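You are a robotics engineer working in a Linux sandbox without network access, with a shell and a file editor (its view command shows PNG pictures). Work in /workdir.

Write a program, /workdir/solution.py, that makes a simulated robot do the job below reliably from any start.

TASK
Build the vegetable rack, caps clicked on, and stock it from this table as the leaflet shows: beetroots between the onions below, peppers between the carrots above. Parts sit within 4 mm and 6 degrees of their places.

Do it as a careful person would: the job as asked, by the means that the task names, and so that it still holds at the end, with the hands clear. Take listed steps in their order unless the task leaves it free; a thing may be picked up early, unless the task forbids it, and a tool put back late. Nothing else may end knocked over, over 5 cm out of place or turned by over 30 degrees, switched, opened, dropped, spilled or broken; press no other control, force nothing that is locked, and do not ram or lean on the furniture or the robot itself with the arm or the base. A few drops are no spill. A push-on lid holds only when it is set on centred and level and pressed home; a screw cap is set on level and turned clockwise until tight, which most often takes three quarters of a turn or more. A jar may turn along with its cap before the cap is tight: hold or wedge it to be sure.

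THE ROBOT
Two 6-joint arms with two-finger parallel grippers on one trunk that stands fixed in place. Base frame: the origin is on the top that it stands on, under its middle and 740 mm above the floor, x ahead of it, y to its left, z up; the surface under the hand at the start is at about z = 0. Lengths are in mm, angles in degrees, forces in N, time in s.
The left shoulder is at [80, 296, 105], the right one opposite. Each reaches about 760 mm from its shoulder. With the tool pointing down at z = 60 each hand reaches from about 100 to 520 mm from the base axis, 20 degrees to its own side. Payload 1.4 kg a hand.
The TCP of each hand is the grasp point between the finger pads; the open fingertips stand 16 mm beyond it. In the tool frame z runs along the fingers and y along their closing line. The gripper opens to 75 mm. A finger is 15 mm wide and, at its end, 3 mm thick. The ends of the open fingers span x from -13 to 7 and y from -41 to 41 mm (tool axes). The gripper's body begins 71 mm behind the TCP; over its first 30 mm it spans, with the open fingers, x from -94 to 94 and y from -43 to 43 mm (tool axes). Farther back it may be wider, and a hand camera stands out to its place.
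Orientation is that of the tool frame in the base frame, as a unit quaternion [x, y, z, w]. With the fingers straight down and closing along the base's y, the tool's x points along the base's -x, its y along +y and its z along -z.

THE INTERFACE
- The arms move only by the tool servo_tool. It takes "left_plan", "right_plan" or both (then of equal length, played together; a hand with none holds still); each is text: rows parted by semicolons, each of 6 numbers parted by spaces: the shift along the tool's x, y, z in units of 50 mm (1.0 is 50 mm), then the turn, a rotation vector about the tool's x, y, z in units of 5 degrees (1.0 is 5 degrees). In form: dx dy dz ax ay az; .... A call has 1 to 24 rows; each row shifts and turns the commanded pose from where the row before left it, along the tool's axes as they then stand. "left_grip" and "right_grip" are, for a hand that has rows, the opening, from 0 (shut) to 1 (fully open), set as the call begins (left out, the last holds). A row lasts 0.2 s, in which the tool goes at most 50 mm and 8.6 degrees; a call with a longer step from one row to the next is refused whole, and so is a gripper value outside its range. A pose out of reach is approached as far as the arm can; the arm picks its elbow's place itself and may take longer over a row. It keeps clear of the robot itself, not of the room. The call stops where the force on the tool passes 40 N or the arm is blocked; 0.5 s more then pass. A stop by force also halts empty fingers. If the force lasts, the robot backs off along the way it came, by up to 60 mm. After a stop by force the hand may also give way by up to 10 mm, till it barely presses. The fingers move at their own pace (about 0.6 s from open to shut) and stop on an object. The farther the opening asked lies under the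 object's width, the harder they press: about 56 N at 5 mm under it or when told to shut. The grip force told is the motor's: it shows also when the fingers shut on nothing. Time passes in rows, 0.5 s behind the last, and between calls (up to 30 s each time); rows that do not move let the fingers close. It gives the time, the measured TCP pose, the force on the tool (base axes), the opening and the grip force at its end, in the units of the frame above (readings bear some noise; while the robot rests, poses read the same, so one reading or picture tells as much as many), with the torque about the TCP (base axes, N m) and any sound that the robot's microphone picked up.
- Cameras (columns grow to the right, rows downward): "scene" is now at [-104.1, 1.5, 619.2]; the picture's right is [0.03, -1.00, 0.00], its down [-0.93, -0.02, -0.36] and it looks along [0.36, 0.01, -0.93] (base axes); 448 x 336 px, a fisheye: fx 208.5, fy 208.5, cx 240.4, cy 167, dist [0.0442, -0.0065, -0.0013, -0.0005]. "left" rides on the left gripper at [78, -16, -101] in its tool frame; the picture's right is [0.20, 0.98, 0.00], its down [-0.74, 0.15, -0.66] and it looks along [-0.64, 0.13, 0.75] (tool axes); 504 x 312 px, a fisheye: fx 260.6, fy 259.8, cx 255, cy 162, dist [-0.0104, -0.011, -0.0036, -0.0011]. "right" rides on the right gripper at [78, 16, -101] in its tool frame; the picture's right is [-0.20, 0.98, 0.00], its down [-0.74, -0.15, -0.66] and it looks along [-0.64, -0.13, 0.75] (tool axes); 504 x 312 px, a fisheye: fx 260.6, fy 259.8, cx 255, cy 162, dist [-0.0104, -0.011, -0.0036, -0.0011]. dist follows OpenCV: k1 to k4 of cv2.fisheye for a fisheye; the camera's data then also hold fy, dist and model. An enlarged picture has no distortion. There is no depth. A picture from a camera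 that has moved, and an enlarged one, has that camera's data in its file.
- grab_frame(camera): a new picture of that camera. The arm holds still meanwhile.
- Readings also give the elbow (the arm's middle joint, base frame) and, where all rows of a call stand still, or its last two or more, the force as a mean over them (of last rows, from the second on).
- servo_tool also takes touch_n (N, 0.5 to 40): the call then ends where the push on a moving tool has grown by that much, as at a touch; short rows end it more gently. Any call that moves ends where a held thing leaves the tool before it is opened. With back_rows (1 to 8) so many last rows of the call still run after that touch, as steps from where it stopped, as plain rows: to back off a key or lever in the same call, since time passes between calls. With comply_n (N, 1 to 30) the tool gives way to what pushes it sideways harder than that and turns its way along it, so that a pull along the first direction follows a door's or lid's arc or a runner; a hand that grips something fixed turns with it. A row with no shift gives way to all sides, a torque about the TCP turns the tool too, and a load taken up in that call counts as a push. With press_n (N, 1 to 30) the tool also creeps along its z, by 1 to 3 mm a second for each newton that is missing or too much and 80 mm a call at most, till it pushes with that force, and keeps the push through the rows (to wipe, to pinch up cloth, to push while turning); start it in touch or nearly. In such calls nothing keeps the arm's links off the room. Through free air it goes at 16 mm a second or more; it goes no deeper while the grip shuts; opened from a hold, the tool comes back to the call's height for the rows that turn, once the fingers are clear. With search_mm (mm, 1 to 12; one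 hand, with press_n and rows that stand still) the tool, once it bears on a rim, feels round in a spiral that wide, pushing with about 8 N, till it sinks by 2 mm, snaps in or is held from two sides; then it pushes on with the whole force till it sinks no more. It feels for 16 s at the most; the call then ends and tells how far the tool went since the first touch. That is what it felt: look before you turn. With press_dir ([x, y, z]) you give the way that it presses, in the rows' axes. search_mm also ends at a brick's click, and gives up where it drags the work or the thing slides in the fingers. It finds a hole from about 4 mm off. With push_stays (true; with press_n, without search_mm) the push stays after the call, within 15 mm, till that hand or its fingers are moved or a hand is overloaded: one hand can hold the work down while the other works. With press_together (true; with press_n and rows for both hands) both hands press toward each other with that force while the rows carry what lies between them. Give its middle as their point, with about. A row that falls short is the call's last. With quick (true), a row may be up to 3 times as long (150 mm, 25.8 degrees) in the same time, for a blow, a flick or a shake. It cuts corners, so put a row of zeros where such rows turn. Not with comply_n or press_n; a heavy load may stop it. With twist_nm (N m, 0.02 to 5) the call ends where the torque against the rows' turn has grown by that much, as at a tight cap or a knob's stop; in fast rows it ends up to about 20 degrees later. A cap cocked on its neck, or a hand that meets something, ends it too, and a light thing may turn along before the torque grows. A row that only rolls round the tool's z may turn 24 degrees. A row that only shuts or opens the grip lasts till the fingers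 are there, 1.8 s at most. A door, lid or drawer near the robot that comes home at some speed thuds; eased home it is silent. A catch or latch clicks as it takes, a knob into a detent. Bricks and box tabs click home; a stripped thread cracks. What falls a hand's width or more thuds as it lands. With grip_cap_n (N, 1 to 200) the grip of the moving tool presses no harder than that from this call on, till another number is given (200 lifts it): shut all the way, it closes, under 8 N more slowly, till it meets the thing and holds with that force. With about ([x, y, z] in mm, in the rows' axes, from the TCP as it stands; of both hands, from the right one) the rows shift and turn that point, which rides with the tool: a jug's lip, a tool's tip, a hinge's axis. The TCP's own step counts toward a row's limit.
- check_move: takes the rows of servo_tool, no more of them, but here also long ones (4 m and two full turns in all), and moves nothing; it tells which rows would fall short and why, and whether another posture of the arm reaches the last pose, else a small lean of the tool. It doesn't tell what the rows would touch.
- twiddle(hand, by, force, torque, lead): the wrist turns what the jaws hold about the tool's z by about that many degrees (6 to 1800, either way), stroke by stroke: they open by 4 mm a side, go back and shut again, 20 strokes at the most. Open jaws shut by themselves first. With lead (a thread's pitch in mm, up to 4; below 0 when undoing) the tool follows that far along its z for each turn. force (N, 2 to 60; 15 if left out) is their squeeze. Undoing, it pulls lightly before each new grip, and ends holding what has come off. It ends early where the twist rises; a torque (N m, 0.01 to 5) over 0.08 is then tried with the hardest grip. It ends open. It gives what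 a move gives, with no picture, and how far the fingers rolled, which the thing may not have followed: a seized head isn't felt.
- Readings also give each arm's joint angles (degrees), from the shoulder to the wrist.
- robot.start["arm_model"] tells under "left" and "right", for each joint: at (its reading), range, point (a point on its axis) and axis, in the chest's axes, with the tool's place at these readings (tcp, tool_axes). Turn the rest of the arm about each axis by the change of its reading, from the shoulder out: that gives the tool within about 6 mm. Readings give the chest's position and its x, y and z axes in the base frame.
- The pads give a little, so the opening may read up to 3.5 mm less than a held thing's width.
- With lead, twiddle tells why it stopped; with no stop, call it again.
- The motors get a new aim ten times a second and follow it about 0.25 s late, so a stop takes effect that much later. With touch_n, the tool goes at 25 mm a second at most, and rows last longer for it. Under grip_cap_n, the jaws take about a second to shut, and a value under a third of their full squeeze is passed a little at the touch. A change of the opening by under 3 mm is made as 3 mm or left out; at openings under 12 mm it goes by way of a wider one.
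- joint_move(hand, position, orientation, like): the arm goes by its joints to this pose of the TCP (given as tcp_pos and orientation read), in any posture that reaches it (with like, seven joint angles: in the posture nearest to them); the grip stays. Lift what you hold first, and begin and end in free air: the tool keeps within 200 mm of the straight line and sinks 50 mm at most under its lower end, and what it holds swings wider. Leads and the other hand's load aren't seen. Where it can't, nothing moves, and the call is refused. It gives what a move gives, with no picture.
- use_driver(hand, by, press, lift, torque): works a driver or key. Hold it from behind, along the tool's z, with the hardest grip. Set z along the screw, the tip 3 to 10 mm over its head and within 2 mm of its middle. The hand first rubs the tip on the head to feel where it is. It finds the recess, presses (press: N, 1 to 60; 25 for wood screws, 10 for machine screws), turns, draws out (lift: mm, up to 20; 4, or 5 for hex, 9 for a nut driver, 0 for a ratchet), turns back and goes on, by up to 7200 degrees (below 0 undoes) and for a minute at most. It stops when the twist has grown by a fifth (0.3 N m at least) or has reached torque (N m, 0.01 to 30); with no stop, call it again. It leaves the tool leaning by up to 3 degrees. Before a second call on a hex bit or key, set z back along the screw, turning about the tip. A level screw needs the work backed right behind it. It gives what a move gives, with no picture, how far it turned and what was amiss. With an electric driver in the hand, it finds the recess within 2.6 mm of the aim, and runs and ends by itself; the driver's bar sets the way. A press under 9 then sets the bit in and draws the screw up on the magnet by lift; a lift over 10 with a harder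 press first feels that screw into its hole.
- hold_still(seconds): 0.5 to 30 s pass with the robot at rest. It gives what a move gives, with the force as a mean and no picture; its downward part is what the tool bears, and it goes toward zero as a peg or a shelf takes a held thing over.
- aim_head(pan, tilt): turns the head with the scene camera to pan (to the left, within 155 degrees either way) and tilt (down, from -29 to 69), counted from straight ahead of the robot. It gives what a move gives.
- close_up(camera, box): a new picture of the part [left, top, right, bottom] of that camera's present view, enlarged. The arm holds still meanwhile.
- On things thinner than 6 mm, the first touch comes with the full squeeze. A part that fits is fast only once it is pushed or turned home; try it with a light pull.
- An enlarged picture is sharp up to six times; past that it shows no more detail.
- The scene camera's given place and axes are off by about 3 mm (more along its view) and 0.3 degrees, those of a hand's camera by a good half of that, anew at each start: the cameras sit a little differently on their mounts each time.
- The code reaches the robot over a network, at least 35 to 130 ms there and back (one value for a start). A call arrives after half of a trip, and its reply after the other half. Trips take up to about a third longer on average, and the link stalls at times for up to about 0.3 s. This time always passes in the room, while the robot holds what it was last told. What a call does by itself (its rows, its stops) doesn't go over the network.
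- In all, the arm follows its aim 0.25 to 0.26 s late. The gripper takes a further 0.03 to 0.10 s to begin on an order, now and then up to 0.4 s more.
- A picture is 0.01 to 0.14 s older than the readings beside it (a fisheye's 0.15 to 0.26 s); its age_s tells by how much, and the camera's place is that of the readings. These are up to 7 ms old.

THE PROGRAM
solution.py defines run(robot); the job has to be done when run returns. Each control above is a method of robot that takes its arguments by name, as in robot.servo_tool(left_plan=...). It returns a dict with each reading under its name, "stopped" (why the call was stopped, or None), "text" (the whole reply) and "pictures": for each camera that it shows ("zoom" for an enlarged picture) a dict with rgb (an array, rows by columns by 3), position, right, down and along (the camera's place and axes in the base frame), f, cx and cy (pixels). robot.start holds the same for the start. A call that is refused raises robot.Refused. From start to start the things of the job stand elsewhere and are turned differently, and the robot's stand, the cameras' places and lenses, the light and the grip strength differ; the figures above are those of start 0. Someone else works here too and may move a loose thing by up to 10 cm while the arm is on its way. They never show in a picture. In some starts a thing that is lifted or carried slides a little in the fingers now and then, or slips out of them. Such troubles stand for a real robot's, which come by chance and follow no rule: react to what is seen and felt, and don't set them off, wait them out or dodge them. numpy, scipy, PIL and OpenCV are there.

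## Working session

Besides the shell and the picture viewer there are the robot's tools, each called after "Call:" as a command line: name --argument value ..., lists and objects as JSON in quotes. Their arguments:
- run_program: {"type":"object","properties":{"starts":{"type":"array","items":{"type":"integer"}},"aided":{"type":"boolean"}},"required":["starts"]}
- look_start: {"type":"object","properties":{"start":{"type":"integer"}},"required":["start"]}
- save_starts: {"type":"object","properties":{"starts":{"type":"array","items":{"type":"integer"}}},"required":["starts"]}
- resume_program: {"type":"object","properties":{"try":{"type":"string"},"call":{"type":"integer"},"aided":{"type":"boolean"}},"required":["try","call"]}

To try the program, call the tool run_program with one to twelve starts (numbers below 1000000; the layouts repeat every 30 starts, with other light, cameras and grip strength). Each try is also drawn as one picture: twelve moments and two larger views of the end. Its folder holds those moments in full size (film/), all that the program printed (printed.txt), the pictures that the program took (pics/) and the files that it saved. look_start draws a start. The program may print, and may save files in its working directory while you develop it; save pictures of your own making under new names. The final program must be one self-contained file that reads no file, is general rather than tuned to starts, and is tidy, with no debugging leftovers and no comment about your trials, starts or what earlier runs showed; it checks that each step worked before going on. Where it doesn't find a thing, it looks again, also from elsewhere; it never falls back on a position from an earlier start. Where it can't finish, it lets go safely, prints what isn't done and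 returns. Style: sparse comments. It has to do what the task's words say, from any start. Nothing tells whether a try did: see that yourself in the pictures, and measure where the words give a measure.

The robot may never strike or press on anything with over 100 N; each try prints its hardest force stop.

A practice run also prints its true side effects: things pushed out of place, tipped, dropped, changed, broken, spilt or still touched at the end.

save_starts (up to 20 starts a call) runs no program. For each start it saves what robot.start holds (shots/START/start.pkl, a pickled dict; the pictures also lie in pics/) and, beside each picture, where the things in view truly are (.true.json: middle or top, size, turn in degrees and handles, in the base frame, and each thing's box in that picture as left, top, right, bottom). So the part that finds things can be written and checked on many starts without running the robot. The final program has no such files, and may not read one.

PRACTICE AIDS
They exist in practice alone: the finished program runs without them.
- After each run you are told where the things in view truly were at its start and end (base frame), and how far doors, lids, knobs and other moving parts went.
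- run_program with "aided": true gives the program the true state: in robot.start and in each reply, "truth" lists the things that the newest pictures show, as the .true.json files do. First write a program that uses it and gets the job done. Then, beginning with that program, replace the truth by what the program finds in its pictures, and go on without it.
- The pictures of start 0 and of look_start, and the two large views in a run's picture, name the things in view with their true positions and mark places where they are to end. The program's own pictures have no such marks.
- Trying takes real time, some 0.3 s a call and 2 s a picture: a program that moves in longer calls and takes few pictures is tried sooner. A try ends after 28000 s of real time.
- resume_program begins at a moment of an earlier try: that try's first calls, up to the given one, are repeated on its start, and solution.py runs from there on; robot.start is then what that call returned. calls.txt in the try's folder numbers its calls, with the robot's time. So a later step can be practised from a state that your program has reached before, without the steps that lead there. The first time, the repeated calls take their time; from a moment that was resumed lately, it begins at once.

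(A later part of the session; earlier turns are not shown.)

```bash
cd /workdir && ls runs/037_start230/pics runs/038_start227/pics; python3 - <<'E'
import glob
from PIL import Image,ImageDraw
o=Image.new('RGB',(2000,1000))
for r,d in enumerate(('037_start230','038_start227')):
    fs=[f for f in sorted(glob.glob(f'/workdir/runs/{d}/pics/*.png'))][-5:]
    for i,f in enumerate([fs[0],fs[1 if r==0 else 2],fs[4 if r==0 else 3]]):
        m=Image.open(f).convert('RGB');s=min(660/m.width,500/m.height);m=m.resize((int(m.width*s),int(m.height*s)),Image.LANCZOS);ImageDraw.Draw(m).text((3,3),f[-28:],fill='magenta');o.paste(m,(666*i,500*r))
o.save('/workdir/tmp/o.png')
E
sed -n 728,855p solution.py; sed -n 1975,2058p solution.py
```

```text
runs/037_start230/pics:
658_scene.json
658_scene.png
659_right.json
659_right.png
660_left.json
660_left.png
661_zoom.json
661_zoom.png
662_zoom.json
662_zoom.png

runs/038_start227/pics:
642_scene.json
642_scene.png
643_right.json
643_right.png
644_left.json
644_left.png
645_zoom.json
645_zoom.png
646_zoom.json
646_zoom.png
    # Moving

    def play(self, raws, opening=None, **options):
        """Runs through raw angles, one to a row."""
        poses = self.nominal_foot @ chain(self.side, np.clip(raws, LOW, HIGH))[3]
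        if opening is not None:
            options[self.name + "_grip"] = float(np.clip(opening / WIDEST, 0, 1))
        for first in range(0, len(poses), 24):
            part = poses[first:first + 24]
            steps = step_between(np.eye(4), inv(np.concatenate([[self.aim], part[:-1]])) @ part)
            rows = ";".join(" ".join(f"{value:.5f}" for value in row) for row in steps / np.repeat([50, 5], 3))
            now = self.read(self.robot.servo_tool(**{self.name + "_plan": rows}, **options))
            self.aim = part[-1]
            if self.reply["stopped"]:
                self.aim, self.adrift = now, True
                raise Setback(self.reply["stopped"])
            if "out of reach" in self.reply["text"]:
                self.adrift = True
                raise Setback("the arm fell short")

    def aimed(self):
        return solve(self.side, inv(self.nominal_foot) @ self.aim)

    def anchor(self):
        """Makes the robot's aim known again; the arm has to be in free air."""
        try:
            self.read(self.robot.joint_move(hand=self.name, position=self.aim[:3, 3].tolist(),
                                            orientation=Rotation.from_matrix(self.aim[:3, :3]).as_quat().tolist()))
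            self.adrift = False
        except self.robot.Refused:
            pass

    def follow(self, path, pace, **options):
        """Goes along path(share), a curve of raw angles, in rows of at most pace mm."""
        count = 2
        while True:
            raws = path(np.r_[0, eased(count)][:, None])
            if np.isnan(raws).any():
                raise Setback("out of reach")
            poses = chain(self.side, raws)[3]
            steps = step_between(poses[:-1], poses[1:])
            if max(norm(steps[:, :3], axis=1).max() / pace, norm(steps[:, 3:], axis=1).max() / 7.5) <= 1:
                break
            if count == 23:
                self.follow(lambda share: path(share / 2), pace, **options)
                return self.follow(lambda share: path(0.5 + share / 2), pace, **options)
            count += 1
        self.play(np.vstack([raws[1:], raws[-1]]), **options)

    def swing(self, angles, pace=45, **options):
        self.lags = (self.lags + (-FRICTION, FRICTION)) / 2
        start, end = self.aimed(), self.raw_for(angles) + self.lead()
        self.follow(lambda share: start + share * (end - start), pace, **options)

    def lead(self, force=(0, 0, 0), at=None):
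        """How far the joints' aims must lead so that the hand bears its load and pushes with force at a point."""
        loads = [(self.pose[:3, 3] if at is None else at, force)]
        if self.held:
            loads.append(((self.pose @ self.grip)[:3, 3], (0, 0, WEIGHTS[self.held.kind])))
        rates = slopes(self.pose_at, self.angles)
        torque = sum(np.degrees(rates[:3].T @ push) + rates[3:].T @ np.cross(point - self.pose[:3, 3], push)
                     for point, push in loads)
        return np.degrees(torque / 1000 / STIFFNESS)

    def lag(self, sense):
        """How far the joints trail their aims as they turn backward (-1) or forward (1)."""
        return self.lags[0] + (self.lags[1] - self.lags[0]) * (sense + 1) / 2

    def slide(self, pose, pace=14):
        """Moves the tool in a straight line."""
        start = self.pose
        step = step_between(start, pose)
        before = self.aimed() - self.raw
        ends = self.angles_for(stepped(start, np.array([[0.7], [1]]) * step))
        after = self.lead() + self.lag(np.tanh((ends[1] - ends[0]) / 0.08))

        def path(share):
            return self.raw_for(self.angles_for(stepped(start, share * step))) + before + share * (after - before)

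        self.follow(path, pace)

    def settle(self, pose, point=(0, 0, 0), within=1.0, tries=5):
        """Creeps up on a pose in free air, learning the lags, until a point of the tool is close enough."""
        goal = self.raw_for(self.angles_for(pose))
        for attempt in range(tries):
            miss = apply(pose, [point])[0] - apply(self.pose, [point])[0]
            if norm(miss * (1, 1, 0.4)) < within:
                break
            if attempt and norm(miss) > 12:
                self.adrift = True
                raise Setback("the hand is held up")
            sense = np.sign(goal - self.raw) * (np.abs(goal - self.raw) > 0.09)
            self.swing_raw(goal + self.lead() + self.lag(sense), 5)
            gains = np.where(sense == [[-1], [1]], 0.8, 0.25) * np.abs(sense)
            self.lags = np.clip(self.lags + gains * np.clip(goal - self.raw, -0.5, 0.5), -1.6, 1.6)

    def insist(self, pose, way):
        """Adds to the aim, against a light resistance, until the tool has come as far as a pose along a way."""
        goal = self.raw_for(self.angles_for(pose))
        for _ in range(7):
            if (pose - self.pose)[:3, 3] @ way > 1:
                self.swing_raw(self.aimed() + 0.4 * np.clip(goal - self.raw, -1.2, 1.2), 2)

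    def swing_raw(self, end, pace=3):
        start = self.aimed()
        self.follow(lambda share: start + share * (end - start), pace)

    def lean(self, pose, force, point):
        """Aims at a pose and bears down on a point with a force, without pushing it sideways."""
        self.swing_raw(self.raw_for(self.angles_for(pose)) + self.lead((0, 0, -force), point), 8)

    def fingers(self, opening, **options):
        self.play([self.aimed()], opening, **options)
        self.play([self.aimed()])

    def look(self, points=None, margin=25):
        """A picture from the hand's camera, enlarged round points if there are any."""
        self.lens.pose = self.camera_at(self.raw, self.errors)
        if points is None:
            picture = self.robot.grab_frame(camera=self.name)["pictures"][self.name]
        else:
            picture = self.robot.close_up(camera=self.name, box=self.lens.box(points, margin))["pictures"]["zoom"]
        self.raw = solve(self.side, inv(self.nominal_foot) @ camera_pose(picture) @ inv(self.mount))
        rates, noise = self.camera_slopes(self.raw)
        shot = Shot(picture, self.camera_at(self.raw, self.errors), noise + rates @ self.error_cover @ rates.T)
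        return shot.without(self.hulls(1.5)[-2:])


    # Placing

    def gauge(self, arm, basket):
        """Finds where the held thing is, from the hand and the head; returns the doubt in that."""
        thing, tool, shot = arm.held, arm.pose, arm.look()
        thing.pose = tool @ self.plan.grip
        cover = carried(spread(tool, GRIP_SIGMAS[thing.kind]), tool, thing.pose)
        cover = inv(inv(cover) + np.diag([0, 0, 1 / 2.5, 0, 0, 0]) ** 2)
        slip = (thing.kind == "carrot") * carried(spread(tool, CARROT_SLIP), tool, thing.pose)
        view, pose = self.table.view_of(shot, thing), thing.pose
        view.doubt = np.diag([0.5, 0.5, 0.5, 0.08, 0.08, 0.08]) ** 2
        seen, left, matched = view.relocate(SHAPES[thing.kind], pose, cover, slip)
        if matched > 0.6:
            pose, cover = seen, left
        view, doubt = self.table.view_of(shot, basket), carried(shot.doubt, shot.pose, basket.pose)
        view.doubt = np.zeros((6, 6))
        seen, left, matched = view.locate(SHAPES[basket.kind], basket.pose, doubt)
        if matched > 0.5:
            pose, doubt = basket.pose @ inv(seen) @ pose, left
        thing.pose = pose
        cover = cover + carried(doubt, basket.pose, pose) + np.diag([0.4, 0.4, 0.4, 0.1, 0.1, 0.1]) ** 2
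        shot = self.table.look(np.vstack([thing.points, thing.points - (0, 0, 20)]))
        self.table.track(shot, thing, cover, 0.72 if thing.kind == "post" else 0.45, slip)
        arm.grip = inv(arm.pose) @ thing.pose
        return cover

    def set_down(self, arm, basket, goal):
        self.gauge(arm, basket)
        tool = goal @ inv(arm.grip)
        arm.slide(shift(z=14) @ tool, 10)
        arm.slide(shift(z=4) @ tool, 4)
        arm.settle(shift(z=4) @ tool, arm.grip[:3, 3], 0.8)
        arm.slide(shift(z=-1.5) @ tool, 3)

    def seat(self, arm, basket, local):
        """Lowers the held part into or onto its seat, trying a little to each side if it meets the rim."""
        entry, arm.clicks = FITS[arm.held.kind][0], 0
        for aside in (0, 0, 2.5, -2.5, 4.5, -4.5):
            for _ in range(4):
                cover = self.gauge(arm, basket)
                goal = shift(*aside * np.linalg.eigh(cover[:2, :2])[1][:, 1]) @ basket.pose @ local
                over = shift(z=entry + 5) @ goal
                miss = norm(step_between(over, arm.pose @ arm.grip) * (1, 1, 0.3, 0.7, 0.7, 1))
                arm.settle(over @ inv(arm.grip), arm.grip[:3, 3], 0.7)
                if miss < 2:
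                    break
            try:
                if self.lower(arm, basket, goal):
                    return
            except Setback:
                # A part that is well engaged would pull the rack along if it were lifted.
                if arm.clicks or (arm.pose @ arm.grip)[2, 3] < goal[2, 3] + entry - 15:
                    return
                raise
            arm.swing(arm.refuge, 8)
            self.sight(arm, basket)
        raise Setback(f"the {NAMES[arm.held.kind]} doesn't go home")

    def lower(self, arm, basket, goal):
        """Whether the held part goes down to its seat."""
        kind = arm.held.kind
        entry, depths = FITS[kind]
        for depth in depths:
            arm.slide(shift(z=entry - depth) @ goal @ inv(arm.grip), 3)
            reached = goal[2, 3] + entry - (arm.pose @ arm.grip)[2, 3]
            if reached < 0.55 * depth:
                break
        if reached < min(0.55 * depths[-1], 10):
            return False
        if kind == "yellow":
            self.gauge(arm, basket)
            return apply(arm.pose @ arm.grip, np.c_[LUGS, np.zeros(4)])[:, 2].max() < goal[2, 3] + 15
        return kind == "post" or self.press(arm, goal)

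    def press(self, arm, goal):
        """Bears down on the held cap; tells whether it clicked."""
        tool = goal @ inv(arm.grip)
        for force in (6, 12, 16, 20, 25, 30):
            if not arm.clicks:
                arm.lean(tool, force, goal[:3, 3])
        arm.lean(tool, 0, goal[:3, 3])
        return arm.clicks > 0

    def let_go(self, arm, place):
```

View /workdir/tmp/o.png

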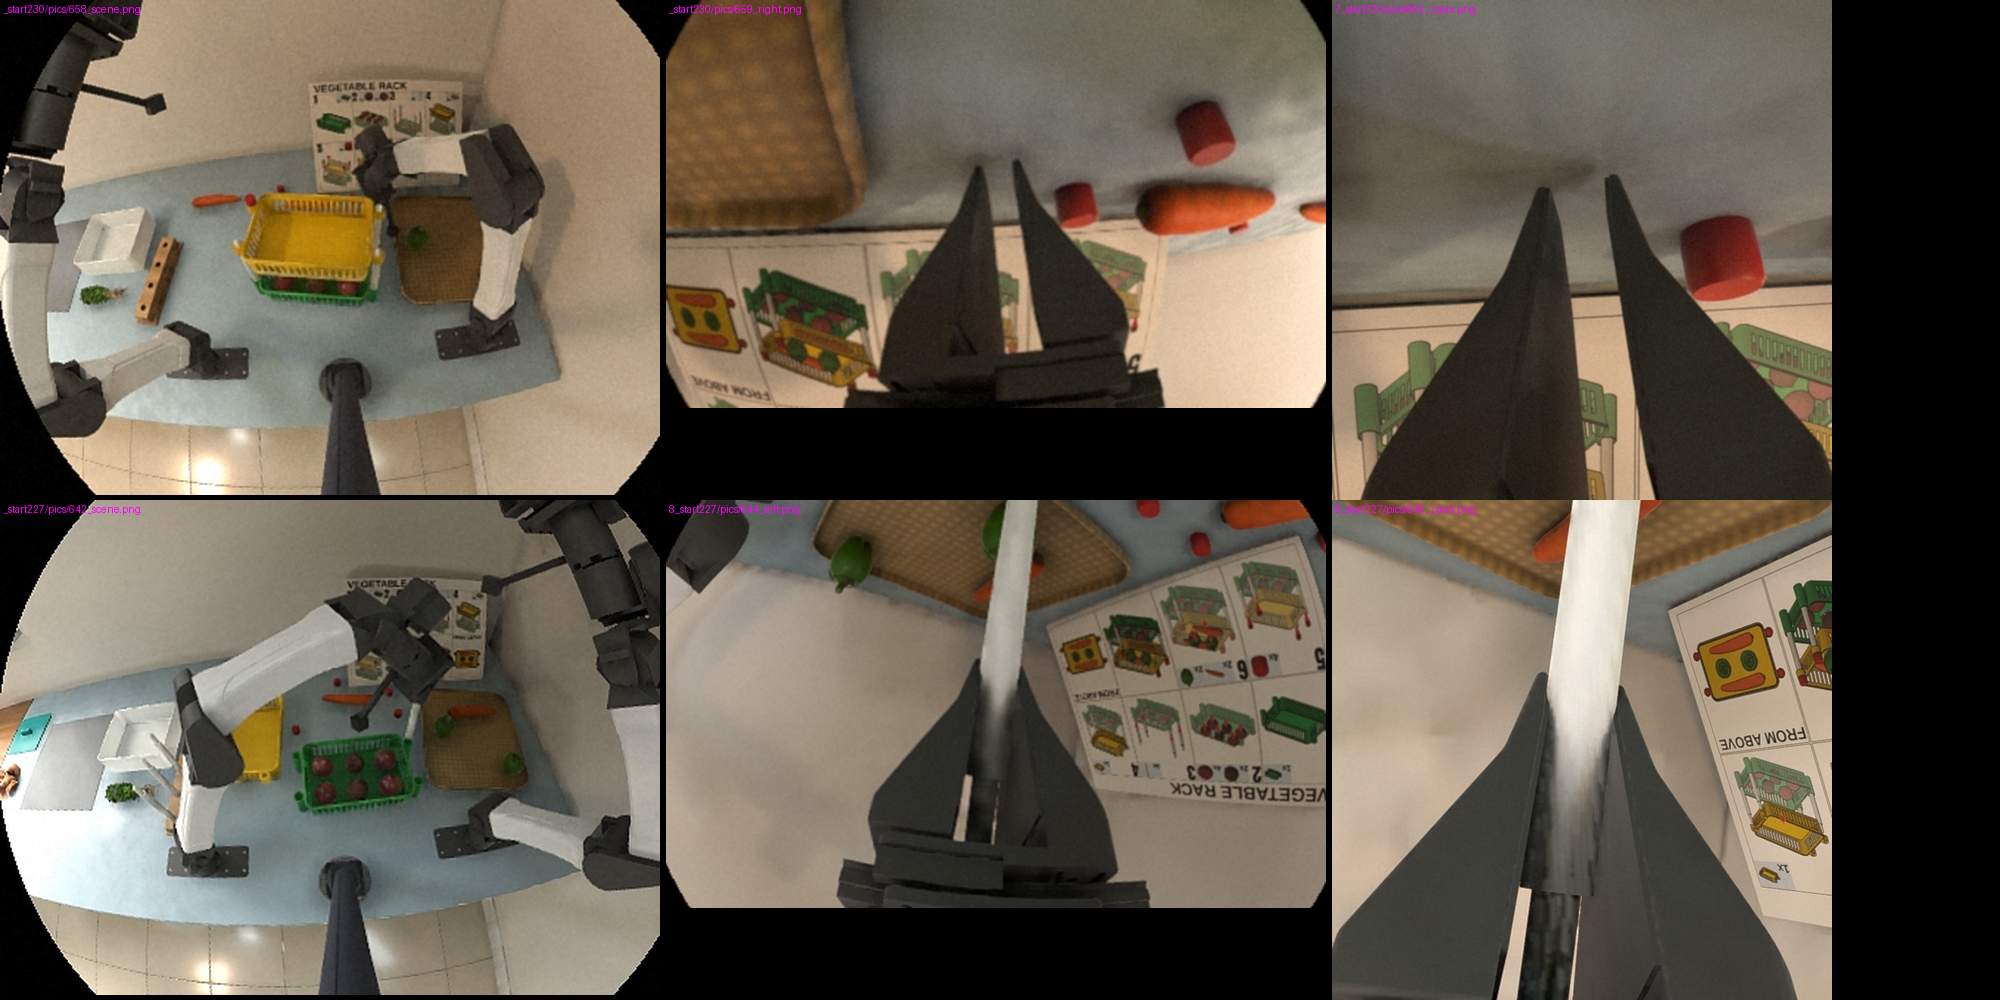

